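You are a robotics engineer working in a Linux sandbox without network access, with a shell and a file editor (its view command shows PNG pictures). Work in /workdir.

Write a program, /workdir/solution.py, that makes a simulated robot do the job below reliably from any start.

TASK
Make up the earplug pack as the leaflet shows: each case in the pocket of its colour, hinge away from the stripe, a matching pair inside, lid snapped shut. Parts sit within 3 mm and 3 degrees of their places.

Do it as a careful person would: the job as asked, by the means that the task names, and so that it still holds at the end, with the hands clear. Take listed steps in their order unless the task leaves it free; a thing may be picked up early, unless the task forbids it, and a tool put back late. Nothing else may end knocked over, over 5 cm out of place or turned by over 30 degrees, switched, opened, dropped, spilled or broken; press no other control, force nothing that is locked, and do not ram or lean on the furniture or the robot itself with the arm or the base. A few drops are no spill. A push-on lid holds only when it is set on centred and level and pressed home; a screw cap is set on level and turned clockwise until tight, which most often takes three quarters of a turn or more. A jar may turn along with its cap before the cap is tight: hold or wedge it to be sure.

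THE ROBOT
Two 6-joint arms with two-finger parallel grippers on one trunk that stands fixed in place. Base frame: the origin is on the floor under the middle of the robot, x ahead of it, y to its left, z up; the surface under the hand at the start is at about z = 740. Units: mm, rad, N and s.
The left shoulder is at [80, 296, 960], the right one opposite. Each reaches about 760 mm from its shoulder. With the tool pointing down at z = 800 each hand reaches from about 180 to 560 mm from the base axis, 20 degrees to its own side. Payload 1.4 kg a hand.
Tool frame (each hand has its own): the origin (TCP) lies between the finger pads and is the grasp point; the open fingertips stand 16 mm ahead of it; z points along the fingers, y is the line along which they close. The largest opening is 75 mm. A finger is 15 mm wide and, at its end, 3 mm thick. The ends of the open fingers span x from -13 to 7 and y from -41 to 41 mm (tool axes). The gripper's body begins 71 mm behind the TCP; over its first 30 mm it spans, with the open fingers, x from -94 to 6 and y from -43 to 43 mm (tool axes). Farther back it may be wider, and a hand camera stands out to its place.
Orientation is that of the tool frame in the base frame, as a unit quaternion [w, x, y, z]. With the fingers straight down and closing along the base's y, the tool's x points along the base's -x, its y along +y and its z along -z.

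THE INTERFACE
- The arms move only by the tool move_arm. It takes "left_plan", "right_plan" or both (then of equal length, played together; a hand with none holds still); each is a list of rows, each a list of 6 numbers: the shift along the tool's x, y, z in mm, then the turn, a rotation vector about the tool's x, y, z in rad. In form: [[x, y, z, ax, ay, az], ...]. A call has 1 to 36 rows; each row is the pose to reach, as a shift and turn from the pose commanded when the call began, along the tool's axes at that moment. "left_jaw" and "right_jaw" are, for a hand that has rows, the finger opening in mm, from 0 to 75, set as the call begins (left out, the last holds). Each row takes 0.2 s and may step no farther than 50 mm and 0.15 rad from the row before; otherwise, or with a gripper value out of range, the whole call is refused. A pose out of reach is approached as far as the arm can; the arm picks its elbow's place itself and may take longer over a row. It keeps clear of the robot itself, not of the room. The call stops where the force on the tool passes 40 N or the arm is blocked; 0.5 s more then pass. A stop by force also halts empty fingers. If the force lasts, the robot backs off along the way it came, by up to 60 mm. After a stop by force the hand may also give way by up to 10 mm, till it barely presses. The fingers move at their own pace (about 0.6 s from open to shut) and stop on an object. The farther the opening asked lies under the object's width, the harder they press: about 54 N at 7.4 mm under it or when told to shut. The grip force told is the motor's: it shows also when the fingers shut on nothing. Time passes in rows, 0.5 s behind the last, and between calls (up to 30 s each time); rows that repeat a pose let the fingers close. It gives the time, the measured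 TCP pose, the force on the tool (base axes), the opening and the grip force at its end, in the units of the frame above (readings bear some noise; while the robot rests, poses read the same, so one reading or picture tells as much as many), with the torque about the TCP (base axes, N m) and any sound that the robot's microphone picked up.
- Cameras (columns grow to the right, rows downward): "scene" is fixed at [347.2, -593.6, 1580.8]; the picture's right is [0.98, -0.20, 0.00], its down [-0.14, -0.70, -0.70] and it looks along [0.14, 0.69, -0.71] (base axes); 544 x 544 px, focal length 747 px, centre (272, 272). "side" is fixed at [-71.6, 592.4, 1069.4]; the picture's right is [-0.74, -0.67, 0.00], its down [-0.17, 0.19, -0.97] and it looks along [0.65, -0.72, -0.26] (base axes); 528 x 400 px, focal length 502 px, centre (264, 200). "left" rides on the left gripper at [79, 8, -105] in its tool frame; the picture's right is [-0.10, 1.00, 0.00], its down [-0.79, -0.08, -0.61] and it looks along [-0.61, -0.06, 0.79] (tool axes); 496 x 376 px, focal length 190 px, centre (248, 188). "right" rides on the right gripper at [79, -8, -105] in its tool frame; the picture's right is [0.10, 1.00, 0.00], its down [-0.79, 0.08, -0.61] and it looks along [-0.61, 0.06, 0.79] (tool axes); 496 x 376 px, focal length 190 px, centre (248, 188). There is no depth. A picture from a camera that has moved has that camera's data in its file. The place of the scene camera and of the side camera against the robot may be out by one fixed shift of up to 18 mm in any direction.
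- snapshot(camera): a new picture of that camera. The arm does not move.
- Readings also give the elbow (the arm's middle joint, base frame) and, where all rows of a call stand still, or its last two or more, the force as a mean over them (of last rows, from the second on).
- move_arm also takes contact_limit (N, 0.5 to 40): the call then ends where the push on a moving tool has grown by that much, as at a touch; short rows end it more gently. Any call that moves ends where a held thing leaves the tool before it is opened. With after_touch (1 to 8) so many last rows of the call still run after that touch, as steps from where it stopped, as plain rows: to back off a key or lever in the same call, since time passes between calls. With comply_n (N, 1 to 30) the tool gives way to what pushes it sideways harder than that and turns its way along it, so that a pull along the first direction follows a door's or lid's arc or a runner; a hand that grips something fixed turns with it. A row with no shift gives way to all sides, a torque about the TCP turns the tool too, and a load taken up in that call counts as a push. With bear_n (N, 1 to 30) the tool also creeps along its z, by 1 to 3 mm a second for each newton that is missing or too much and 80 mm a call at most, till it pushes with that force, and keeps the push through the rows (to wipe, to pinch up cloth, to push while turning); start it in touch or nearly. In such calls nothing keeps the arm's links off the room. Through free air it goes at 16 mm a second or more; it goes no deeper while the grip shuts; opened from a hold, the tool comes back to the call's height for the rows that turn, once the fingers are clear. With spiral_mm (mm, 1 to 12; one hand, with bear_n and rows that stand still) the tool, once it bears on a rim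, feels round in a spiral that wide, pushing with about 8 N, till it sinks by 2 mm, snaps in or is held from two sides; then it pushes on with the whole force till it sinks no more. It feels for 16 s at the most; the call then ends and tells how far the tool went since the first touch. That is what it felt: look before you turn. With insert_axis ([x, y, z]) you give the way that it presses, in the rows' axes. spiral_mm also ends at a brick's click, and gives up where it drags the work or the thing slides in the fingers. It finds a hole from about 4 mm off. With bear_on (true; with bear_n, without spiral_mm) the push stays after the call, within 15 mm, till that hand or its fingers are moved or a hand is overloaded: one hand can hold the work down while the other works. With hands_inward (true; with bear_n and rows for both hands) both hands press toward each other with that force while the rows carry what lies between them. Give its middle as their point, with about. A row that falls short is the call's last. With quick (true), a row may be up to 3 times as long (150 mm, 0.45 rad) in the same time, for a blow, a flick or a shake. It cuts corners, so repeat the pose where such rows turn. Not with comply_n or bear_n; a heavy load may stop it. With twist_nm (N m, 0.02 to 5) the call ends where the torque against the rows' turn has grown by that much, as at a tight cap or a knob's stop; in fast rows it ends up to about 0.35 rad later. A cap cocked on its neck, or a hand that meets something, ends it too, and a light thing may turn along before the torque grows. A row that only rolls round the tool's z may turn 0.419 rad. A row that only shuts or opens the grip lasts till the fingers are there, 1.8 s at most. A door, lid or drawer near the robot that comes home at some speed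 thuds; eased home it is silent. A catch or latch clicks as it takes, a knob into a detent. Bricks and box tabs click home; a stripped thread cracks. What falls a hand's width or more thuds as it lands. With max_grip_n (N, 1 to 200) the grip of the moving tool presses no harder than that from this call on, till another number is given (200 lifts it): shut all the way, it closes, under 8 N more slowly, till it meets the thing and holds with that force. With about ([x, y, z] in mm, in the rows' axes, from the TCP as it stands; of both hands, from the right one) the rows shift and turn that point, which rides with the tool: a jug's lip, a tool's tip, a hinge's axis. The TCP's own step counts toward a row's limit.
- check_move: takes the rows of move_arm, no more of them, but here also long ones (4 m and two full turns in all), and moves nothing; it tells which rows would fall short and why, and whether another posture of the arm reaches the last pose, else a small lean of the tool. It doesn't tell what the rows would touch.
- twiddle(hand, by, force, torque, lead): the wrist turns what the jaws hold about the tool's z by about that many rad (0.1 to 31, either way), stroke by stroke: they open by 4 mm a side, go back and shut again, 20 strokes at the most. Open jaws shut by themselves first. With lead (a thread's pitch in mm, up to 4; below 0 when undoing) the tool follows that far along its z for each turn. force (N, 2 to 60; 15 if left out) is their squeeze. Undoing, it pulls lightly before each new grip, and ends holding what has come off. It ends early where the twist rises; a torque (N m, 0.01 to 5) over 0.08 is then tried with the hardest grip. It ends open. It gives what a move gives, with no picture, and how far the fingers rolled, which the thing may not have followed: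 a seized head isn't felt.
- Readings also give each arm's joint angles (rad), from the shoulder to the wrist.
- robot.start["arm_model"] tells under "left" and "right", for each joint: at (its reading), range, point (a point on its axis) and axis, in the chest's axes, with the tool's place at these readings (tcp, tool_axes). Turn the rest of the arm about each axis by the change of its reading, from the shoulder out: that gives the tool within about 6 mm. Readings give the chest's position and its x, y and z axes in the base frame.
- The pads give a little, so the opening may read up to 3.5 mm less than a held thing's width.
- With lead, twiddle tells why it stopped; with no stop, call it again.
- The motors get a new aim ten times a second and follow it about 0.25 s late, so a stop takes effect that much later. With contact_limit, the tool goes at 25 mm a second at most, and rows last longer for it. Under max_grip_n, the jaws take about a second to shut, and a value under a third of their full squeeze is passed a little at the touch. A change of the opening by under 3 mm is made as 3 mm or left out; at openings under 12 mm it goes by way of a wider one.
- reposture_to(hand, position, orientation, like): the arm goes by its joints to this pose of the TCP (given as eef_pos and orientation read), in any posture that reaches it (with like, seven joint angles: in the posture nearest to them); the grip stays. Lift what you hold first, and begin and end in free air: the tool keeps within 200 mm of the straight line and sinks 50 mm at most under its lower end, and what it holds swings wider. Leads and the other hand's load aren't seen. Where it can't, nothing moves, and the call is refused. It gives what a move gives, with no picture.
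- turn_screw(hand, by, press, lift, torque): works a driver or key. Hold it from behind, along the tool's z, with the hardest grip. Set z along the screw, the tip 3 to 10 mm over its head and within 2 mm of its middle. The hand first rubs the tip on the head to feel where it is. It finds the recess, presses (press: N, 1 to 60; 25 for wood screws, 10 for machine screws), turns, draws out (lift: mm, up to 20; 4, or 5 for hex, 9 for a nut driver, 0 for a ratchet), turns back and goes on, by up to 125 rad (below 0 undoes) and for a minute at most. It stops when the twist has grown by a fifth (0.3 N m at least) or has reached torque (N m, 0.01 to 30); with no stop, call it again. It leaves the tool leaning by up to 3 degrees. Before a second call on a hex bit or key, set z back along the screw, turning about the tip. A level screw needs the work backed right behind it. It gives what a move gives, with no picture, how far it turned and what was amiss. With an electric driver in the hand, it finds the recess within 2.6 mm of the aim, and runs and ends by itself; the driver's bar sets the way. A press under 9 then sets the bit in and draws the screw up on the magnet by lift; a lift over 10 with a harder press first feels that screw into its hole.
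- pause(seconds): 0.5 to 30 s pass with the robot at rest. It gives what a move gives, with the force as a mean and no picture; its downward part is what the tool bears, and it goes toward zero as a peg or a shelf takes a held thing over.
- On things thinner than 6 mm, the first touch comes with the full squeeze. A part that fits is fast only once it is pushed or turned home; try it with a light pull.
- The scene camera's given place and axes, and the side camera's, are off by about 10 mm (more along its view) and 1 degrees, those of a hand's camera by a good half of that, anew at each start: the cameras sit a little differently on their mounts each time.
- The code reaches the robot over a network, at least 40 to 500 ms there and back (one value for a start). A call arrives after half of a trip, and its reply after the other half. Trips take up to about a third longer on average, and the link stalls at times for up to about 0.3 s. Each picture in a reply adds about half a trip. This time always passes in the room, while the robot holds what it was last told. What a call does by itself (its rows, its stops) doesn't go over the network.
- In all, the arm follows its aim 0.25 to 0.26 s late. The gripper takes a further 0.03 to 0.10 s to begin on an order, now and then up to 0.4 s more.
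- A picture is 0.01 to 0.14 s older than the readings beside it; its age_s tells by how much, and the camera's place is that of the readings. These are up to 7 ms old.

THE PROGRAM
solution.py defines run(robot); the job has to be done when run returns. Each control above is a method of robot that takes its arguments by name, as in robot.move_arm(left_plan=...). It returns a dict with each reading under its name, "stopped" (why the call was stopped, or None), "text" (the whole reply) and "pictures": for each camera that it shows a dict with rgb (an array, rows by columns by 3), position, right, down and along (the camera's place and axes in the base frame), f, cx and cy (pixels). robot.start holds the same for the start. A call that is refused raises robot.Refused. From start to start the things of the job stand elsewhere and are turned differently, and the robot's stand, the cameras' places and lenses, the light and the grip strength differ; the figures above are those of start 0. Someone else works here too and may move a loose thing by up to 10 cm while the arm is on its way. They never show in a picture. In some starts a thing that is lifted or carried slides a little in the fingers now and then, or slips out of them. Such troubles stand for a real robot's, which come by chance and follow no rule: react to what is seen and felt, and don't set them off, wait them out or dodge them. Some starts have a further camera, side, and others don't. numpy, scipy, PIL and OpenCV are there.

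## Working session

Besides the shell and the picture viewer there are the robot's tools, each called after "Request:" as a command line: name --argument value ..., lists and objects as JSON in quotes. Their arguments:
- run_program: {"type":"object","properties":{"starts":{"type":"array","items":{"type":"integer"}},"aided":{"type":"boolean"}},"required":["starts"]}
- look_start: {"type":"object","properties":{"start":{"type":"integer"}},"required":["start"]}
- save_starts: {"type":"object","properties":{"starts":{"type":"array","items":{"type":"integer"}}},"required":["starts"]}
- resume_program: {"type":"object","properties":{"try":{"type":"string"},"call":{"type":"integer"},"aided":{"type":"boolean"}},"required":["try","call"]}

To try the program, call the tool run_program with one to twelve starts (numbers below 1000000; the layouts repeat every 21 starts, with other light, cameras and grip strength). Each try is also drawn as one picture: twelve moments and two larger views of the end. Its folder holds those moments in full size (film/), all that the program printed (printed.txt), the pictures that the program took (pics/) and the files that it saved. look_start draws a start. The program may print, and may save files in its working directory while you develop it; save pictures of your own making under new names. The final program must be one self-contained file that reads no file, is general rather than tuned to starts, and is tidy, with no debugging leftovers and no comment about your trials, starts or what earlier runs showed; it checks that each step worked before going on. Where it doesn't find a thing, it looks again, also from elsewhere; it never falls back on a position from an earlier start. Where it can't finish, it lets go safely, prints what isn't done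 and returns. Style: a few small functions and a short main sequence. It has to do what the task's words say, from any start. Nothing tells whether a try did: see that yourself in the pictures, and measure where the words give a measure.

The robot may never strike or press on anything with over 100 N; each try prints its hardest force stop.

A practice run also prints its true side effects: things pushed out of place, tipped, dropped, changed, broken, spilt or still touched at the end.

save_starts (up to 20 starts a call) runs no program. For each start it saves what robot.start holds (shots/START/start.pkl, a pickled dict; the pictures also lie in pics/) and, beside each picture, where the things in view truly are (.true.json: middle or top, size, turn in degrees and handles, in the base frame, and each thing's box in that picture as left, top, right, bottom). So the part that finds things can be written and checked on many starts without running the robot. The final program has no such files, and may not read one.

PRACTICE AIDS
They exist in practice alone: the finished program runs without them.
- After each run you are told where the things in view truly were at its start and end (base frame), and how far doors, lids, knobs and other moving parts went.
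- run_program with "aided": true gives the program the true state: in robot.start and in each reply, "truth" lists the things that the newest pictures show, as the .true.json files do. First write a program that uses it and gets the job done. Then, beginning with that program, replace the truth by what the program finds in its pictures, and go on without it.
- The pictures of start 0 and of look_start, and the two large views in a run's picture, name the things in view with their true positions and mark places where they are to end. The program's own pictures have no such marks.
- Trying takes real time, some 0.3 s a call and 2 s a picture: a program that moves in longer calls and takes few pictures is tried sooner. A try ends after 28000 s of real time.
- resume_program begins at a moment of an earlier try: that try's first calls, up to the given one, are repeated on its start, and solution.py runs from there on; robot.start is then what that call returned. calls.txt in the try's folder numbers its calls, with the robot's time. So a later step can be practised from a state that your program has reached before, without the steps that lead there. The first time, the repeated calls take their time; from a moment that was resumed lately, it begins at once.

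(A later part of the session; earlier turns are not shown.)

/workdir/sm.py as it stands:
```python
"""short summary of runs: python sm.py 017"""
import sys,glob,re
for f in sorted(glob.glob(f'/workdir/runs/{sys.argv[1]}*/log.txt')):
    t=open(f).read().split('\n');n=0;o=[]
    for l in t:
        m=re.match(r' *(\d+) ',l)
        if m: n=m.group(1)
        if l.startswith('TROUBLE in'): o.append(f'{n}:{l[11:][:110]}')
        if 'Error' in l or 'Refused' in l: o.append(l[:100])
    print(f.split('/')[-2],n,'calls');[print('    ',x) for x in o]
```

Request:
run_program --starts '[1081,1082,1083,1084,1085,1086,1087,1088,1089,1090]' --aided true

```text
start 1081: the program ran to its end; ended at 986 s after 522 calls; force stops 0; side effects: none; picture: runs/049_start1081/film.png
truly, at the start (base frame, mm): tinted case middle [535.0, 145.0, 756.0], turned -90.0 degrees; silicone plug middle [438.0, -128.0, 766.0], turned -90.0 degrees; silicone plug middle [438.0, 136.0, 766.0], turned -90.0 degrees; tinted case middle [535.0, -255.0, 756.0], turned -90.0 degrees; silicone plug middle [438.0, 40.0, 766.0], turned -90.0 degrees; silicone plug middle [438.0, -224.0, 766.0], turned -90.0 degrees; tinted case middle [535.0, 215.0, 756.0], turned -90.0 degrees; silicone plug middle [438.0, 88.0, 766.0], turned -90.0 degrees; silicone plug middle [438.0, -80.0, 766.0], turned -90.0 degrees; tinted case middle [535.0, -185.0, 756.0], turned -90.0 degrees; silicone plug middle [438.0, -176.0, 766.0], turned -90.0 degrees; silicone plug middle [438.0, 184.0, 766.0], turned -90.0 degrees; red case lid middle [571.0, 145.0, 767.0], turned to 146.3 degrees (shut 0.0, open 170.0); green case lid middle [571.0, 215.0, 767.0], turned to 146.3 degrees (shut 0.0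, open 170.0); earplug board middle [510.0, -20.0, 751.0], turned -90.0 degrees; blue case lid middle [571.0, -185.0, 767.0], turned to 146.3 degrees (shut 0.0, open 170.0)
truly, at the end (base frame, mm): tinted case middle [544.0, 63.0, 760.0], turned -90.0 degrees; silicone plug middle [544.0, 58.0, 763.0], turned -74.0 degrees; silicone plug middle [545.0, 72.0, 763.0], turned -83.0 degrees; tinted case middle [545.0, 7.0, 760.0], turned -90.0 degrees; silicone plug middle [545.0, 13.0, 763.0], turned -92.0 degrees; silicone plug middle [545.0, 1.0, 763.0], turned -90.0 degrees; tinted case middle [545.0, -48.0, 760.0], turned -90.0 degrees; silicone plug middle [545.0, -41.0, 763.0], turned -93.0 degrees; silicone plug middle [543.0, -53.0, 763.0], turned -91.0 degrees; tinted case middle [544.0, -103.0, 760.0], turned -90.0 degrees; silicone plug middle [545.0, -110.0, 763.0], turned -88.0 degrees; silicone plug middle [545.0, -93.0, 763.0], turned -90.0 degrees; blue case lid middle [543.0, -103.0, 770.0], turned to -0.0 degrees (shut 0.0, open 170.0); red case lid middle [544.0, 63.0, 770.0], turned to -0.0 degrees (shut 0.0, open 170.0); green case lid middle [545.0, -48.0, 770.0], turned to -0.0 degrees (shut 0.0, open 170.0); yellow pyjama top middle [480.0, -666.0, 768.0], its own corners (two of the hem, then the upper outer ends) [[417.0, -648.0, 742.0], [446.0, -735.0, 742.0], [476.0, -762.0, 741.0], [436.0, -583.0, 741.0]], the middle of its top edge [580.0, -686.0, 742.0], 20% lying open
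truly, parts that move: red case lid turns from 0 (shut) to 170 (open) degrees: 146.3 at the start, -0 to 147.6 on the way, -0 at the end; green case lid turns from 0 (shut) to 170 (open) degrees: 146.3 at the start, -0 to 147.5 on the way, -0 at the end; blue case lid turns from 0 (shut) to 170 (open) degrees: 146.3 at the start, -0 to 147.5 on the way, -0 at the end; yellow case lid turns from 0 (shut) to 170 (open) degrees: 146.3 at the start, -0 to 147.3 on the way, -0 at the end
The red case is done.
The yellow case is done.
The green case is done.
The blue case is done.

start 1082: the program ran to its end; ended at 1580 s after 965 calls; force stops 0; side effects: none; picture: runs/049_start1082/film.png
truly, at the start (base frame, mm): tinted case middle [535.0, 195.0, 756.0], turned -90.0 degrees; silicone plug middle [438.0, -78.0, 766.0], turned -90.0 degrees; silicone plug middle [438.0, 186.0, 766.0], turned -90.0 degrees; tinted case middle [535.0, -205.0, 756.0], turned -90.0 degrees; silicone plug middle [438.0, 90.0, 766.0], turned -90.0 degrees; silicone plug middle [438.0, -174.0, 766.0], turned -90.0 degrees; tinted case middle [535.0, 265.0, 756.0], turned -90.0 degrees; silicone plug middle [438.0, 138.0, 766.0], turned -90.0 degrees; silicone plug middle [438.0, -30.0, 766.0], turned -90.0 degrees; tinted case middle [535.0, -135.0, 756.0], turned -90.0 degrees; silicone plug middle [438.0, -126.0, 766.0], turned -90.0 degrees; silicone plug middle [438.0, 234.0, 766.0], turned -90.0 degrees; yellow pyjama top middle [479.0, -615.0, 769.0], its own corners (two of the hem, then the upper outer ends) [[417.0, -598.0, 742.0], [446.0, -686.0, 742.0], [477.0, -713.0, 741.0], [436.0, -533.0, 741.0]], the middle of its top edge [579.0, -637.0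, 753.0], 21% lying open; green case lid middle [571.0, 265.0, 767.0], turned to 146.3 degrees (shut 0.0, open 170.0); yellow case lid middle [571.0, -205.0, 767.0], turned to 146.3 degrees (shut 0.0, open 170.0)
truly, at the end (base frame, mm): tinted case middle [544.0, 113.0, 760.0], turned -90.0 degrees; silicone plug middle [438.0, -78.0, 766.0], turned -90.0 degrees; silicone plug middle [453.0, -18.0, 757.0], turned -159.0 degrees; tinted case middle [545.0, 58.0, 760.0], turned -90.0 degrees; silicone plug middle [545.0, 64.0, 763.0], turned -90.0 degrees; silicone plug middle [545.0, 52.0, 763.0], turned -90.0 degrees; tinted case middle [544.0, 4.0, 760.0], turned -91.0 degrees; silicone plug middle [546.0, 9.0, 763.0], turned -91.0 degrees; silicone plug middle [543.0, -2.0, 763.0], turned 89.0 degrees; tinted case middle [545.0, -51.0, 760.0], turned -90.0 degrees; silicone plug middle [546.0, -57.0, 763.0], turned -91.0 degrees; silicone plug middle [545.0, -45.0, 763.0], turned -91.0 degrees; yellow pyjama top middle [479.0, -615.0, 769.0], its own corners (two of the hem, then the upper outer ends) [[417.0, -598.0, 742.0], [446.0, -686.0, 742.0], [477.0, -713.0, 741.0], [436.0, -533.0, 741.0]], the middle of its top edge [579.0, -637.0, 753.0], 21% lying open; red case lid middle [580.0, 113.0, 770.0], turned to 149.5 degrees (shut 0.0, open 170.0); blue case lid middle [545.0, -51.0, 770.0], turned to -0.0 degrees (shut 0.0, open 170.0); yellow case lid middle [545.0, 58.0, 770.0], turned to -0.0 degrees (shut 0.0, open 170.0)
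truly, parts that move: green case lid turns from 0 (shut) to 170 (open) degrees: 146.3 at the start, 146.3 to 149.3 on the way, 149.3 at the end; yellow case lid turns from 0 (shut) to 170 (open) degrees: 146.3 at the start, -0 to 149 on the way, -0 at the end; blue case lid turns from 0 (shut) to 170 (open) degrees: 146.3 at the start, -0 to 148.9 on the way, -0 at the end; red case lid turns from 0 (shut) to 170 (open) degrees: 146.3 at the start, 146.3 to 149.5 on the way, 149.5 at the end
The red case is not done: the left hand doesn't get to its place.
The yellow case is done.
The green case is not done: the green plug isn't to be seen.
The blue case is done.

start 1083: the program ran to its end; ended at 1571 s after 822 calls; force stops 0; side effects: none; picture: runs/049_start1083/film.png
truly, at the start (base frame, mm): tinted case middle [535.0, 195.0, 756.0], turned -90.0 degrees; silicone plug middle [438.0, -78.0, 766.0], turned -90.0 degrees; silicone plug middle [438.0, 186.0, 766.0], turned -90.0 degrees; tinted case middle [535.0, -205.0, 756.0], turned -90.0 degrees; silicone plug middle [438.0, 90.0, 766.0], turned -90.0 degrees; silicone plug middle [438.0, -174.0, 766.0], turned -90.0 degrees; tinted case middle [535.0, 265.0, 756.0], turned -90.0 degrees; silicone plug middle [438.0, 138.0, 766.0], turned -90.0 degrees; silicone plug middle [438.0, -30.0, 766.0], turned -90.0 degrees; tinted case middle [535.0, -135.0, 756.0], turned -90.0 degrees; silicone plug middle [438.0, -126.0, 766.0], turned -90.0 degrees; silicone plug middle [438.0, 234.0, 766.0], turned -90.0 degrees; red case lid middle [571.0, 195.0, 767.0], turned to 146.3 degrees (shut 0.0, open 170.0); green case lid middle [571.0, 265.0, 767.0], turned to 146.3 degrees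 (shut 0.0, open 170.0); blue case lid middle [571.0, -135.0, 767.0], turned to 146.3 degrees (shut 0.0, open 170.0); earplug board middle [510.0, 30.0, 751.0], turned -90.0 degrees
truly, at the end (base frame, mm): tinted case middle [525.0, 109.0, 767.0], turned -81.0 degrees; silicone plug middle [501.0, 21.0, 762.0], turned -81.0 degrees; silicone plug middle [500.0, 35.0, 763.0], turned -95.0 degrees; tinted case middle [545.0, 57.0, 760.0], turned -90.0 degrees; silicone plug middle [544.0, 63.0, 763.0], turned -91.0 degrees; silicone plug middle [543.0, 51.0, 763.0], turned 5.0 degrees; tinted case middle [455.0, 58.0, 765.0], turned -178.0 degrees; silicone plug middle [438.0, 138.0, 766.0], turned -89.0 degrees; silicone plug middle [438.0, -30.0, 766.0], turned -90.0 degrees; tinted case middle [543.0, -53.0, 760.0], turned -90.0 degrees; silicone plug middle [438.0, -126.0, 766.0], turned -90.0 degrees; silicone plug middle [458.0, 31.0, 759.0], turned -89.0 degrees; yellow pyjama top middle [480.0, -616.0, 768.0], its own corners (two of the hem, then the upper outer ends) [[417.0, -598.0, 742.0], [446.0, -685.0, 742.0], [476.0, -712.0, 741.0], [436.0, -533.0, 741.0]], the middle of its top edge [580.0, -636.0, 742.0], 20% lying open; red case lid middle [561.0, 115.0, 761.0], turned to 145.5 degrees (shut 0.0, open 170.0); yellow case lid middle [545.0, 57.0, 770.0], turned to -0.0 degrees (shut 0.0, open 170.0); green case lid middle [456.0, 23.0, 753.0], turned to 142.3 degrees (shut 0.0, open 170.0)
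truly, parts that move: red case lid turns from 0 (shut) to 170 (open) degrees: 146.3 at the start, 142.3 to 166.3 on the way, 145.5 at the end; green case lid turns from 0 (shut) to 170 (open) degrees: 146.3 at the start, 121.4 to 170 on the way, 142.3 at the end; blue case lid turns from 0 (shut) to 170 (open) degrees: 146.3 at the start, 146.3 to 148.9 on the way, 148.9 at the end; yellow case lid turns from 0 (shut) to 170 (open) degrees: 146.3 at the start, -0 to 148.5 on the way, -0 at the end
The red case is not done: the red case has left its pocket.
The yellow case is done.
The green case is not done: the green case isn't where it was.
The blue case is not done: the left hand doesn't get to its place.

start 1084: the program ran to its end; ended at 1400 s after 841 calls; force stops 0; side effects: none; picture: runs/049_start1084/film.png
truly, at the start (base frame, mm): tinted case middle [535.0, 195.0, 756.0], turned -90.0 degrees; silicone plug middle [438.0, -78.0, 766.0], turned -90.0 degrees; silicone plug middle [438.0, 186.0, 766.0], turned -90.0 degrees; tinted case middle [535.0, -205.0, 756.0], turned -90.0 degrees; silicone plug middle [438.0, 90.0, 766.0], turned -90.0 degrees; silicone plug middle [438.0, -174.0, 766.0], turned -90.0 degrees; tinted case middle [535.0, 265.0, 756.0], turned -90.0 degrees; silicone plug middle [438.0, 138.0, 766.0], turned -90.0 degrees; silicone plug middle [438.0, -30.0, 766.0], turned -90.0 degrees; tinted case middle [535.0, -135.0, 756.0], turned -90.0 degrees; silicone plug middle [438.0, -126.0, 766.0], turned -90.0 degrees; silicone plug middle [438.0, 234.0, 766.0], turned -90.0 degrees; red case lid middle [571.0, 195.0, 767.0], turned to 146.3 degrees (shut 0.0, open 170.0); green case lid middle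 [571.0, 265.0, 767.0], turned to 146.3 degrees (shut 0.0, open 170.0); earplug board middle [510.0, 30.0, 751.0], turned -90.0 degrees; pack tray middle [540.0, 30.0, 755.0], turned -90.0 degrees
truly, at the end (base frame, mm): tinted case middle [545.0, 111.0, 760.0], turned -90.0 degrees; silicone plug middle [545.0, 104.0, 763.0], turned -86.0 degrees; silicone plug middle [546.0, 116.0, 763.0], turned -88.0 degrees; tinted case middle [545.0, 56.0, 760.0], turned -90.0 degrees; silicone plug middle [545.0, 62.0, 763.0], turned -92.0 degrees; silicone plug middle [547.0, 50.0, 763.0], turned -90.0 degrees; tinted case middle [543.0, 2.0, 760.0], turned -90.0 degrees; silicone plug middle [544.0, 7.0, 763.0], turned -88.0 degrees; silicone plug middle [543.0, -7.0, 763.0], turned -93.0 degrees; tinted case middle [545.0, -52.0, 760.0], turned -90.0 degrees; silicone plug middle [546.0, -46.0, 763.0], turned 88.0 degrees; silicone plug middle [546.0, -58.0, 763.0], turned -90.0 degrees; red case lid middle [545.0, 111.0, 770.0], turned to -0.0 degrees (shut 0.0, open 170.0); yellow pyjama top middle [480.0, -616.0, 768.0], its own corners (two of the hem, then the upper outer ends) [[417.0, -598.0, 742.0], [446.0, -685.0, 742.0], [476.0, -712.0, 741.0], [436.0, -534.0, 741.0]], the middle of its top edge [580.0, -637.0, 742.0], 20% lying open; yellow case lid middle [545.0, 56.0, 770.0], turned to -0.0 degrees (shut 0.0, open 170.0); earplug board middle [510.0, 30.0, 751.0], turned -90.0 degrees
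truly, parts that move: red case lid turns from 0 (shut) to 170 (open) degrees: 146.3 at the start, -0 to 156.3 on the way, -0 at the end; green case lid turns from 0 (shut) to 170 (open) degrees: 146.3 at the start, -0 to 148.7 on the way, -0 at the end; yellow case lid turns from 0 (shut) to 170 (open) degrees: 146.3 at the start, -0 to 148.5 on the way, -0 at the end; blue case lid turns from 0 (shut) to 170 (open) degrees: 146.3 at the start, -0 to 148.7 on the way, -0 at the end
The red case is done.
The yellow case is done.
The green case is done.
The blue case is done.

start 1085: the program ran to its end; ended at 1101 s after 601 calls; force stops 0; side effects: none; picture: runs/049_start1085/film.png
truly, at the start (base frame, mm): tinted case middle [535.0, 195.0, 756.0], turned -90.0 degrees; silicone plug middle [438.0, -78.0, 766.0], turned -90.0 degrees; silicone plug middle [438.0, 186.0, 766.0], turned -90.0 degrees; tinted case middle [535.0, -205.0, 756.0], turned -90.0 degrees; silicone plug middle [438.0, 90.0, 766.0], turned -90.0 degrees; silicone plug middle [438.0, -174.0, 766.0], turned -90.0 degrees; tinted case middle [535.0, 265.0, 756.0], turned -90.0 degrees; silicone plug middle [438.0, 138.0, 766.0], turned -90.0 degrees; silicone plug middle [438.0, -30.0, 766.0], turned -90.0 degrees; tinted case middle [535.0, -135.0, 756.0], turned -90.0 degrees; silicone plug middle [438.0, -126.0, 766.0], turned -90.0 degrees; silicone plug middle [438.0, 234.0, 766.0], turned -90.0 degrees; earplug board middle [510.0, 30.0, 751.0], turned -90.0 degrees; yellow pyjama top middle [480.0, -616.0, 768.0], its own corners (two of the hem, then the upper outer ends) [[417.0, -598.0, 742.0], [446.0, -685.0, 742.0], [476.0, -712.0, 741.0],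 [436.0, -533.0, 741.0]], the middle of its top edge [580.0, -636.0, 742.0], 20% lying open; red case lid middle [571.0, 195.0, 767.0], turned to 146.3 degrees (shut 0.0, open 170.0); pack tray middle [540.0, 30.0, 755.0], turned -90.0 degrees
truly, at the end (base frame, mm): tinted case middle [545.0, 113.0, 760.0], turned -90.0 degrees; silicone plug middle [545.0, 107.0, 763.0], turned -89.0 degrees; silicone plug middle [544.0, 119.0, 763.0], turned -91.0 degrees; tinted case middle [545.0, 57.0, 760.0], turned -90.0 degrees; silicone plug middle [545.0, 63.0, 763.0], turned -89.0 degrees; silicone plug middle [546.0, 51.0, 763.0], turned -88.0 degrees; tinted case middle [544.0, 3.0, 760.0], turned -90.0 degrees; silicone plug middle [545.0, 9.0, 763.0], turned -89.0 degrees; silicone plug middle [544.0, -3.0, 763.0], turned -87.0 degrees; tinted case middle [545.0, -51.0, 760.0], turned -90.0 degrees; silicone plug middle [544.0, -58.0, 763.0], turned 92.0 degrees; silicone plug middle [544.0, -45.0, 763.0], turned -92.0 degrees; red case lid middle [545.0, 113.0, 770.0], turned to -0.0 degrees (shut 0.0, open 170.0); yellow pyjama top middle [480.0, -616.0, 768.0], its own corners (two of the hem, then the upper outer ends) [[417.0, -598.0, 742.0], [446.0, -685.0, 742.0], [476.0, -712.0, 741.0], [436.0, -533.0, 741.0]], the middle of its top edge [580.0, -636.0, 742.0], 20% lying open; yellow case lid middle [545.0, 57.0, 770.0], turned to -0.0 degrees (shut 0.0, open 170.0); blue case lid middle [545.0, -51.0, 770.0], turned to -0.0 degrees (shut 0.0, open 170.0)
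truly, parts that move: red case lid turns from 0 (shut) to 170 (open) degrees: 146.3 at the start, -0 to 147.6 on the way, -0 at the end; yellow case lid turns from 0 (shut) to 170 (open) degrees: 146.3 at the start, -0 to 147.7 on the way, -0 at the end; blue case lid turns from 0 (shut) to 170 (open) degrees: 146.3 at the start, -0 to 147.8 on the way, -0 at the end; green case lid turns from 0 (shut) to 170 (open) degrees: 146.3 at the start, -0 to 147.8 on the way, -0 at the end
The red case is done.
The yellow case is done.
The green case is done.
The blue case is done.

start 1086: the program ran to its end; ended at 1341 s after 895 calls; force stops 0; side effects: none; picture: runs/049_start1086/film.png
truly, at the start (base frame, mm): tinted case middle [535.0, 245.0, 756.0], turned -90.0 degrees; silicone plug middle [438.0, -28.0, 766.0], turned -90.0 degrees; silicone plug middle [438.0, 236.0, 766.0], turned -90.0 degrees; tinted case middle [535.0, -155.0, 756.0], turned -90.0 degrees; silicone plug middle [438.0, 140.0, 766.0], turned -90.0 degrees; silicone plug middle [438.0, -124.0, 766.0], turned -90.0 degrees; tinted case middle [535.0, 315.0, 756.0], turned -90.0 degrees; silicone plug middle [438.0, 188.0, 766.0], turned -90.0 degrees; silicone plug middle [438.0, 20.0, 766.0], turned -90.0 degrees; tinted case middle [535.0, -85.0, 756.0], turned -90.0 degrees; silicone plug middle [438.0, -76.0, 766.0], turned -90.0 degrees; silicone plug middle [438.0, 284.0, 766.0], turned -90.0 degrees; yellow pyjama top middle [480.0, -566.0, 768.0], its own corners (two of the hem, then the upper outer ends) [[417.0, -548.0, 742.0], [446.0, -635.0, 742.0], [476.0, -662.0, 741.0], [436.0, -484.0, 741.0]], the middle of its top edge [580.0, -587.0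, 742.0], 20% lying open; green case lid middle [571.0, 315.0, 767.0], turned to 146.3 degrees (shut 0.0, open 170.0); yellow case lid middle [571.0, -155.0, 767.0], turned to 146.3 degrees (shut 0.0, open 170.0); folded pyjama top middle [691.0, -390.0, 782.0], turned 100.0 degrees
truly, at the end (base frame, mm): tinted case middle [545.0, 161.0, 760.0], turned -90.0 degrees; silicone plug middle [546.0, 154.0, 763.0], turned -88.0 degrees; silicone plug middle [546.0, 166.0, 763.0], turned -88.0 degrees; tinted case middle [545.0, 106.0, 760.0], turned -90.0 degrees; silicone plug middle [545.0, 111.0, 763.0], turned -86.0 degrees; silicone plug middle [547.0, 96.0, 763.0], turned -90.0 degrees; tinted case middle [545.0, 51.0, 760.0], turned -90.0 degrees; silicone plug middle [545.0, 58.0, 763.0], turned 89.0 degrees; silicone plug middle [544.0, 46.0, 763.0], turned -3.0 degrees; tinted case middle [543.0, -3.0, 760.0], turned -90.0 degrees; silicone plug middle [544.0, -9.0, 763.0], turned -83.0 degrees; silicone plug middle [544.0, 4.0, 763.0], turned -89.0 degrees; red case lid middle [545.0, 161.0, 770.0], turned to -0.0 degrees (shut 0.0, open 170.0); yellow pyjama top middle [480.0, -566.0, 768.0], its own corners (two of the hem, then the upper outer ends) [[417.0, -548.0, 742.0], [446.0, -635.0, 742.0], [476.0, -662.0, 741.0], [436.0, -484.0, 741.0]], the middle of its top edge [580.0, -587.0, 742.0], 20% lying open; yellow case lid middle [545.0, 106.0, 770.0], turned to -0.0 degrees (shut 0.0, open 170.0); earplug board middle [510.0, 80.0, 751.0], turned -90.0 degrees
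truly, parts that move: green case lid turns from 0 (shut) to 170 (open) degrees: 146.3 at the start, -0 to 149.1 on the way, -0 at the end; yellow case lid turns from 0 (shut) to 170 (open) degrees: 146.3 at the start, -0 to 148.7 on the way, -0 at the end; blue case lid turns from 0 (shut) to 170 (open) degrees: 146.3 at the start, -0 to 148.7 on the way, -0 at the end; red case lid turns from 0 (shut) to 170 (open) degrees: 146.3 at the start, -0 to 147.8 on the way, -0 at the end
The red case is done.
The yellow case is done.
The green case is done.
The blue case is done.

start 1087: the program ran to its end; ended at 1505 s after 797 calls; force stops 0; side effects: none; picture: runs/049_start1087/film.png
truly, at the start (base frame, mm): tinted case middle [535.0, 195.0, 756.0], turned -90.0 degrees; silicone plug middle [438.0, -78.0, 766.0], turned -90.0 degrees; silicone plug middle [438.0, 186.0, 766.0], turned -90.0 degrees; tinted case middle [535.0, -205.0, 756.0], turned -90.0 degrees; silicone plug middle [438.0, 90.0, 766.0], turned -90.0 degrees; silicone plug middle [438.0, -174.0, 766.0], turned -90.0 degrees; tinted case middle [535.0, 265.0, 756.0], turned -90.0 degrees; silicone plug middle [438.0, 138.0, 766.0], turned -90.0 degrees; silicone plug middle [438.0, -30.0, 766.0], turned -90.0 degrees; tinted case middle [535.0, -135.0, 756.0], turned -90.0 degrees; silicone plug middle [438.0, -126.0, 766.0], turned -90.0 degrees; silicone plug middle [438.0, 234.0, 766.0], turned -90.0 degrees; red case lid middle [571.0, 195.0, 767.0], turned to 146.3 degrees (shut 0.0, open 170.0); green case lid middle [571.0, 265.0, 767.0], turned to 146.3 degrees (shut 0.0, open 170.0); earplug board middle [510.0, 30.0, 751.0], turned -90.0 degrees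; pack tray middle [540.0, 30.0, 755.0], turned -90.0 degrees
truly, at the end (base frame, mm): tinted case middle [544.0, 112.0, 760.0], turned -90.0 degrees; silicone plug middle [544.0, 106.0, 763.0], turned -88.0 degrees; silicone plug middle [545.0, 119.0, 763.0], turned -89.0 degrees; tinted case middle [544.0, 58.0, 760.0], turned -90.0 degrees; silicone plug middle [546.0, 65.0, 763.0], turned -90.0 degrees; silicone plug middle [546.0, 53.0, 763.0], turned -90.0 degrees; tinted case middle [543.0, 4.0, 760.0], turned -90.0 degrees; silicone plug middle [544.0, 9.0, 763.0], turned -93.0 degrees; silicone plug middle [541.0, -3.0, 763.0], turned 88.0 degrees; tinted case middle [545.0, -51.0, 760.0], turned -90.0 degrees; silicone plug middle [545.0, -58.0, 763.0], turned -88.0 degrees; silicone plug middle [546.0, -45.0, 763.0], turned -88.0 degrees; yellow pyjama top middle [480.0, -616.0, 768.0], its own corners (two of the hem, then the upper outer ends) [[417.0, -598.0, 742.0], [446.0, -685.0, 742.0], [476.0, -712.0, 741.0], [436.0, -534.0, 741.0]], the middle of its top edge [580.0, -637.0, 742.0], 20% lying open; red case lid middle [544.0, 112.0, 770.0], turned to -0.0 degrees (shut 0.0, open 170.0); folded pyjama top middle [673.0, -431.0, 782.0], turned 76.0 degrees; folded pyjama top middle [666.0, -428.0, 761.0], turned 75.0 degrees
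truly, parts that move: red case lid turns from 0 (shut) to 170 (open) degrees: 146.3 at the start, -0 to 147.4 on the way, -0 at the end; green case lid turns from 0 (shut) to 170 (open) degrees: 146.3 at the start, -0 to 147.9 on the way, -0 at the end; yellow case lid turns from 0 (shut) to 170 (open) degrees: 146.3 at the start, -0 to 147.7 on the way, -0 at the end; blue case lid turns from 0 (shut) to 170 (open) degrees: 146.3 at the start, -0 to 147.7 on the way, -0 at the end
The red case is done.
The yellow case is done.
The green case is done.
The blue case is done.

start 1088: the program ran to its end; ended at 1086 s after 692 calls; force stops 0; side effects: none; picture: runs/049_start1088/film.png
truly, at the start (base frame, mm): tinted case middle [535.0, 195.0, 756.0], turned -90.0 degrees; silicone plug middle [438.0, -78.0, 766.0], turned -90.0 degrees; silicone plug middle [438.0, 186.0, 766.0], turned -90.0 degrees; tinted case middle [535.0, -205.0, 756.0], turned -90.0 degrees; silicone plug middle [438.0, 90.0, 766.0], turned -90.0 degrees; silicone plug middle [438.0, -174.0, 766.0], turned -90.0 degrees; tinted case middle [535.0, 265.0, 756.0], turned -90.0 degrees; silicone plug middle [438.0, 138.0, 766.0], turned -90.0 degrees; silicone plug middle [438.0, -30.0, 766.0], turned -90.0 degrees; tinted case middle [535.0, -135.0, 756.0], turned -90.0 degrees; silicone plug middle [438.0, -126.0, 766.0], turned -90.0 degrees; silicone plug middle [438.0, 234.0, 766.0], turned -90.0 degrees; yellow pyjama top middle [480.0, -616.0, 768.0], its own corners (two of the hem, then the upper outer ends) [[417.0, -598.0, 742.0], [446.0, -686.0, 742.0], [476.0, -713.0, 741.0], [437.0, -532.0, 741.0]], the middle of its top edge [581.0, -636.0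, 742.0], 21% lying open; folded pyjama top middle [648.0, -451.0, 782.0], turned 72.0 degrees; folded pyjama top middle [641.0, -450.0, 761.0], turned 70.0 degrees; laundry board middle [643.0, -452.0, 745.0], turned -109.0 degrees
truly, at the end (base frame, mm): tinted case middle [544.0, 112.0, 760.0], turned -90.0 degrees; silicone plug middle [544.0, 103.0, 763.0], turned -89.0 degrees; silicone plug middle [545.0, 119.0, 763.0], turned -89.0 degrees; tinted case middle [544.0, 57.0, 760.0], turned -90.0 degrees; silicone plug middle [546.0, 64.0, 763.0], turned -92.0 degrees; silicone plug middle [544.0, 52.0, 763.0], turned -89.0 degrees; tinted case middle [543.0, 3.0, 760.0], turned -90.0 degrees; silicone plug middle [543.0, 9.0, 763.0], turned -88.0 degrees; silicone plug middle [545.0, -3.0, 763.0], turned -86.0 degrees; tinted case middle [543.0, -53.0, 760.0], turned -90.0 degrees; silicone plug middle [544.0, -62.0, 763.0], turned 90.0 degrees; silicone plug middle [545.0, -46.0, 763.0], turned -91.0 degrees; red case lid middle [544.0, 112.0, 770.0], turned to -0.0 degrees (shut 0.0, open 170.0); yellow pyjama top middle [480.0, -616.0, 768.0], its own corners (two of the hem, then the upper outer ends) [[417.0, -598.0, 742.0], [446.0, -686.0, 742.0], [476.0, -713.0, 741.0], [437.0, -532.0, 741.0]], the middle of its top edge [581.0, -636.0, 742.0], 21% lying open; folded pyjama top middle [648.0, -451.0, 782.0], turned 72.0 degrees; folded pyjama top middle [641.0, -450.0, 761.0], turned 70.0 degrees
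truly, parts that move: yellow case lid turns from 0 (shut) to 170 (open) degrees: 146.3 at the start, -0 to 148.6 on the way, -0 at the end; blue case lid turns from 0 (shut) to 170 (open) degrees: 146.3 at the start, -0 to 148 on the way, -0 at the end; red case lid turns from 0 (shut) to 170 (open) degrees: 146.3 at the start, -0 to 147.8 on the way, -0 at the end; green case lid turns from 0 (shut) to 170 (open) degrees: 146.3 at the start, -0 to 147.9 on the way, -0 at the end
The red case is done.
The yellow case is done.
The green case is done.
The blue case is done.

start 1089: the program ran to its end; ended at 1399 s after 929 calls; force stops 0; side effects: none; picture: runs/049_start1089/film.png
truly, at the start (base frame, mm): tinted case middle [535.0, 245.0, 756.0], turned -90.0 degrees; silicone plug middle [438.0, -28.0, 766.0], turned -90.0 degrees; silicone plug middle [438.0, 236.0, 766.0], turned -90.0 degrees; tinted case middle [535.0, -155.0, 756.0], turned -90.0 degrees; silicone plug middle [438.0, 140.0, 766.0], turned -90.0 degrees; silicone plug middle [438.0, -124.0, 766.0], turned -90.0 degrees; tinted case middle [535.0, 315.0, 756.0], turned -90.0 degrees; silicone plug middle [438.0, 188.0, 766.0], turned -90.0 degrees; silicone plug middle [438.0, 20.0, 766.0], turned -90.0 degrees; tinted case middle [535.0, -85.0, 756.0], turned -90.0 degrees; silicone plug middle [438.0, -76.0, 766.0], turned -90.0 degrees; silicone plug middle [438.0, 284.0, 766.0], turned -90.0 degrees; earplug board middle [510.0, 80.0, 751.0], turned -90.0 degrees; red case lid middle [571.0, 245.0, 767.0], turned to 146.3 degrees (shut 0.0, open 170.0); yellow pyjama top middle [479.0, -566.0, 769.0], its own corners (two of the hem, then the upper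 outer ends) [[417.0, -548.0, 742.0], [446.0, -636.0, 742.0], [476.0, -663.0, 741.0], [436.0, -482.0, 741.0]], the middle of its top edge [580.0, -588.0, 754.0], 20% lying open; pack tray middle [540.0, 80.0, 755.0], turned -90.0 degrees
truly, at the end (base frame, mm): tinted case middle [545.0, 162.0, 760.0], turned -90.0 degrees; silicone plug middle [547.0, 155.0, 763.0], turned -90.0 degrees; silicone plug middle [546.0, 167.0, 763.0], turned -90.0 degrees; tinted case middle [543.0, 108.0, 760.0], turned -90.0 degrees; silicone plug middle [538.0, 110.0, 766.0], turned -90.0 degrees; silicone plug middle [522.0, 99.0, 770.0], turned -90.0 degrees; tinted case middle [544.0, 51.0, 760.0], turned -90.0 degrees; silicone plug middle [545.0, 56.0, 763.0], turned -89.0 degrees; silicone plug middle [544.0, 45.0, 763.0], turned -88.0 degrees; tinted case middle [543.0, -4.0, 760.0], turned -90.0 degrees; silicone plug middle [543.0, -10.0, 763.0], turned -86.0 degrees; silicone plug middle [543.0, 3.0, 763.0], turned -91.0 degrees; red case lid middle [545.0, 162.0, 770.0], turned to -0.0 degrees (shut 0.0, open 170.0); yellow pyjama top middle [479.0, -566.0, 769.0], its own corners (two of the hem, then the upper outer ends) [[417.0, -548.0, 742.0], [446.0, -636.0, 742.0], [476.0, -663.0, 741.0], [436.0, -482.0, 741.0]], the middle of its top edge [580.0, -588.0, 754.0], 20% lying open; earplug board middle [510.0, 80.0, 751.0], turned -90.0 degrees; yellow case lid middle [579.0, 108.0, 771.0], turned to 148.6 degrees (shut 0.0, open 170.0)
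truly, parts that move: red case lid turns from 0 (shut) to 170 (open) degrees: 146.3 at the start, -0 to 147.8 on the way, -0 at the end; green case lid turns from 0 (shut) to 170 (open) degrees: 146.3 at the start, -0 to 148 on the way, -0 at the end; yellow case lid turns from 0 (shut) to 170 (open) degrees: 146.3 at the start, 146.3 to 148.6 on the way, 148.6 at the end; blue case lid turns from 0 (shut) to 170 (open) degrees: 146.3 at the start, -0 to 148.2 on the way, -0 at the end
The red case is done.
The yellow case is not done: the yellow plug isn't to be seen.
The green case is done.
The blue case is done.

start 1090: the program ran to its end; ended at 1357 s after 774 calls; force stops 0; side effects: none; picture: runs/049_start1090/film.png
truly, at the start (base frame, mm): tinted case middle [535.0, 195.0, 756.0], turned -90.0 degrees; silicone plug middle [438.0, -78.0, 766.0], turned -90.0 degrees; silicone plug middle [438.0, 186.0, 766.0], turned -90.0 degrees; tinted case middle [535.0, -205.0, 756.0], turned -90.0 degrees; silicone plug middle [438.0, 90.0, 766.0], turned -90.0 degrees; silicone plug middle [438.0, -174.0, 766.0], turned -90.0 degrees; tinted case middle [535.0, 265.0, 756.0], turned -90.0 degrees; silicone plug middle [438.0, 138.0, 766.0], turned -90.0 degrees; silicone plug middle [438.0, -30.0, 766.0], turned -90.0 degrees; tinted case middle [535.0, -135.0, 756.0], turned -90.0 degrees; silicone plug middle [438.0, -126.0, 766.0], turned -90.0 degrees; silicone plug middle [438.0, 234.0, 766.0], turned -90.0 degrees; earplug board middle [510.0, 30.0, 751.0], turned -90.0 degrees; pack tray middle [540.0, 30.0, 755.0], turned -90.0 degrees; red case lid middle [571.0, 195.0, 767.0], turned to 146.3 degrees (shut 0.0, open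 170.0); green case lid middle [571.0, 265.0, 767.0], turned to 146.3 degrees (shut 0.0, open 170.0)
truly, at the end (base frame, mm): tinted case middle [545.0, 113.0, 760.0], turned -90.0 degrees; silicone plug middle [546.0, 118.0, 763.0], turned 88.0 degrees; silicone plug middle [545.0, 107.0, 763.0], turned -92.0 degrees; tinted case middle [545.0, 58.0, 760.0], turned -90.0 degrees; silicone plug middle [545.0, 63.0, 763.0], turned -90.0 degrees; silicone plug middle [545.0, 52.0, 763.0], turned -90.0 degrees; tinted case middle [545.0, 3.0, 760.0], turned -90.0 degrees; silicone plug middle [542.0, 12.0, 763.0], turned -90.0 degrees; silicone plug middle [544.0, -2.0, 763.0], turned -109.0 degrees; tinted case middle [545.0, -51.0, 760.0], turned -90.0 degrees; silicone plug middle [546.0, -58.0, 763.0], turned -92.0 degrees; silicone plug middle [546.0, -46.0, 763.0], turned -91.0 degrees; red case lid middle [545.0, 113.0, 770.0], turned to -0.0 degrees (shut 0.0, open 170.0); blue case lid middle [545.0, -51.0, 770.0], turned to -0.0 degrees (shut 0.0, open 170.0); yellow pyjama top middle [480.0, -616.0, 768.0], its own corners (two of the hem, then the upper outer ends) [[417.0, -598.0, 742.0], [446.0, -685.0, 742.0], [476.0, -712.0, 741.0], [436.0, -533.0, 741.0]], the middle of its top edge [580.0, -636.0, 742.0], 20% lying open; yellow case lid middle [545.0, 58.0, 770.0], turned to -0.0 degrees (shut 0.0, open 170.0)
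truly, parts that move: red case lid turns from 0 (shut) to 170 (open) degrees: 146.3 at the start, -0 to 149.8 on the way, -0 at the end; green case lid turns from 0 (shut) to 170 (open) degrees: 146.3 at the start, -0 to 147.8 on the way, -0 at the end; yellow case lid turns from 0 (shut) to 170 (open) degrees: 146.3 at the start, -0 to 147.4 on the way, -0 at the end; blue case lid turns from 0 (shut) to 170 (open) degrees: 146.3 at the start, -0 to 147.7 on the way, -0 at the end
The red case is done.
The yellow case is done.
The green case is done.
The blue case is done.
```

```bash
cd /workdir && python sm.py 049 | cut -c1-120 | awk '/^049/{n=0;print;next}{n++; if(n<=11)print}'
```

```text
049_start1081 522 calls
     170:FORCED DROP red pair 1.0 (32.0,83.4,44.6|r0.1 p27.8 y-0.8)
     172:put held thing left the tool
     361:FORCED DROP blue plug 0.0 (-75.6,-156.8,44.3|r0.2 p27.8 y0.0)
     363:put held thing left the tool
049_start1082 965 calls
     19:pick the red case isn't where it was
     134:FORCED DROP red plug 1.0 (-58.3,10.0,43.7|r0.3 p27.5 y0.0)
     136:put held thing left the tool
     165:pick the left hand doesn't get to its place
     189:pick the left hand doesn't get to its place
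     213:pick the left hand doesn't get to its place
     237:pick the left hand doesn't get to its place
     261:pick the left hand doesn't get to its place
     383:pick the green plug isn't where it was
     485:fill_case the green case lacks a plug
     516:search the green plug isn't to be seen
049_start1083 822 calls
     80:FORCED DROP green case 0.6 (24.7,79.1,42.5|r-0.0 p27.8 y-0.2)
     82:put held thing left the tool
     86:pick the green case isn't where it was
     96:pick the green case isn't where it was
     100:pick the green case isn't where it was
     104:pick the green case isn't where it was
     108:pick the green case isn't where it was
     187:FORCED DROP red pair 0.0 (-57.8,-1.5,45.6|r-1.5 p27.2 y-0.9)
     189:put held thing left the tool
     191:fill_case the red case has left its pocket
     218:search the red case isn't to be seen
049_start1084 841 calls
     19:pick the red case isn't where it was
     65:seat_case the red case doesn't sit in its pocket
     75:pick the red case isn't where it was
     85:pick the red case isn't where it was
     90:pick the red case isn't where it was
     509:FORCED DROP blue plug 1.0 (-59.2,-10.3,45.0|r-0.2 p28.0 y-0.0)
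     511:put held thing left the tool
     570:FORCED DROP blue pair 0.85 (19.2,-59.2,42.4|r-0.1 p36.9 y-0.5)
     572:put held thing left the tool
     628:pick the left hand doesn't get to its place
     670:pick the left hand doesn't get to its place
049_start1085 601 calls
     369:FORCED DROP blue plug 0.3 (-70.1,144.9,43.3|r0.4 p27.3 y-0.0)
     371:put held thing left the tool
     433:FORCED DROP blue pair 0.0 (-57.5,-2.1,44.2|r1.1 p26.6 y0.6)
     435:put held thing left the tool
049_start1086 895 calls
     272:FORCED DROP green plug 0.0 (-75.9,107.1,45.2|r-0.1 p27.9 y1.0)
     274:put held thing left the tool
     300:pick the green plug isn't where it was
     355:FORCED DROP green pair 0.6 (-4.0,-16.8,46.5|r-0.7 p27.5 y-0.8)
     357:put held thing left the tool
     387:pick the green plug isn't where it was
     416:pick the green plug isn't where it was
     461:pick the left hand doesn't get to its place
     669:pick the fingers missed the green pair
     674:pick the green pair isn't where it was
     729:pick the left hand doesn't get to its place
049_start1087 797 calls
     265:FORCED DROP yellow pair 1.0 (32.6,29.4,42.9|r-0.2 p27.8 y-0.9)
     267:put held thing left the tool
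     298:FORCED DROP green plug 0.85 (-58.8,-16.8,43.0|r0.1 p28.5 y0.4)
     300:put held thing left the tool
     396:fill_case the green case lacks a plug
     427:search the green plug isn't to be seen
     457:search the green plug isn't to be seen
     489:search the green plug isn't to be seen
     519:search the green plug isn't to be seen
     682:search the green plug isn't to be seen
     712:search the green plug isn't to be seen
049_start1088 692 calls
     55:FORCED DROP yellow case 1.0 (29.5,26.7,45.9|r0.2 p43.0 y0.1)
     57:put held thing left the tool
     307:FORCED DROP green plug 0.6 (-64.4,-29.2,43.2|r-0.9 p25.8 y0.7)
     309:put held thing left the tool
     426:FORCED DROP blue pair 0.3 (-31.9,-26.5,47.1|r0.3 p27.9 y1.2)
     428:put held thing left the tool
     492:pick the right hand doesn't get to its place
049_start1089 929 calls
     159:FORCED DROP red plug 1.0 (-58.9,-11.1,45.6|r-0.2 p28.0 y0.0)
     161:put held thing left the tool
     189:pick the red plug isn't where it was
     236:pick the left hand doesn't get to its place
     415:FORCED DROP yellow pair 0.85 (17.6,24.1,42.3|r0.1 p27.8 y-0.7)
     417:put held thing left the tool
     447:search the yellow plug isn't to be seen
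     477:search the yellow plug isn't to be seen
     507:search the yellow plug isn't to be seen
     537:search the yellow plug isn't to be seen
     567:search the yellow plug isn't to be seen
049_start1090 774 calls
     26:FORCED DROP red case 0.6 (29.9,114.8,45.2|r0.0 p27.6 y-0.3)
     28:put held thing left the tool
     176:FORCED DROP red plug 0.3 (-69.7,-75.9,43.2|r0.7 p27.1 y1.0)
     178:put held thing left the tool
     250:pick the red pair isn't where it was
     468:FORCED DROP green pair 0.85 (19.1,-22.6,44.5|r-0.4 p25.9 y-0.8)
     470:put held thing left the tool
     502:search the green plug isn't to be seen
     534:search the green plug isn't to be seen
     566:search the green plug isn't to be seen
     598:search the green plug isn't to be seen
```

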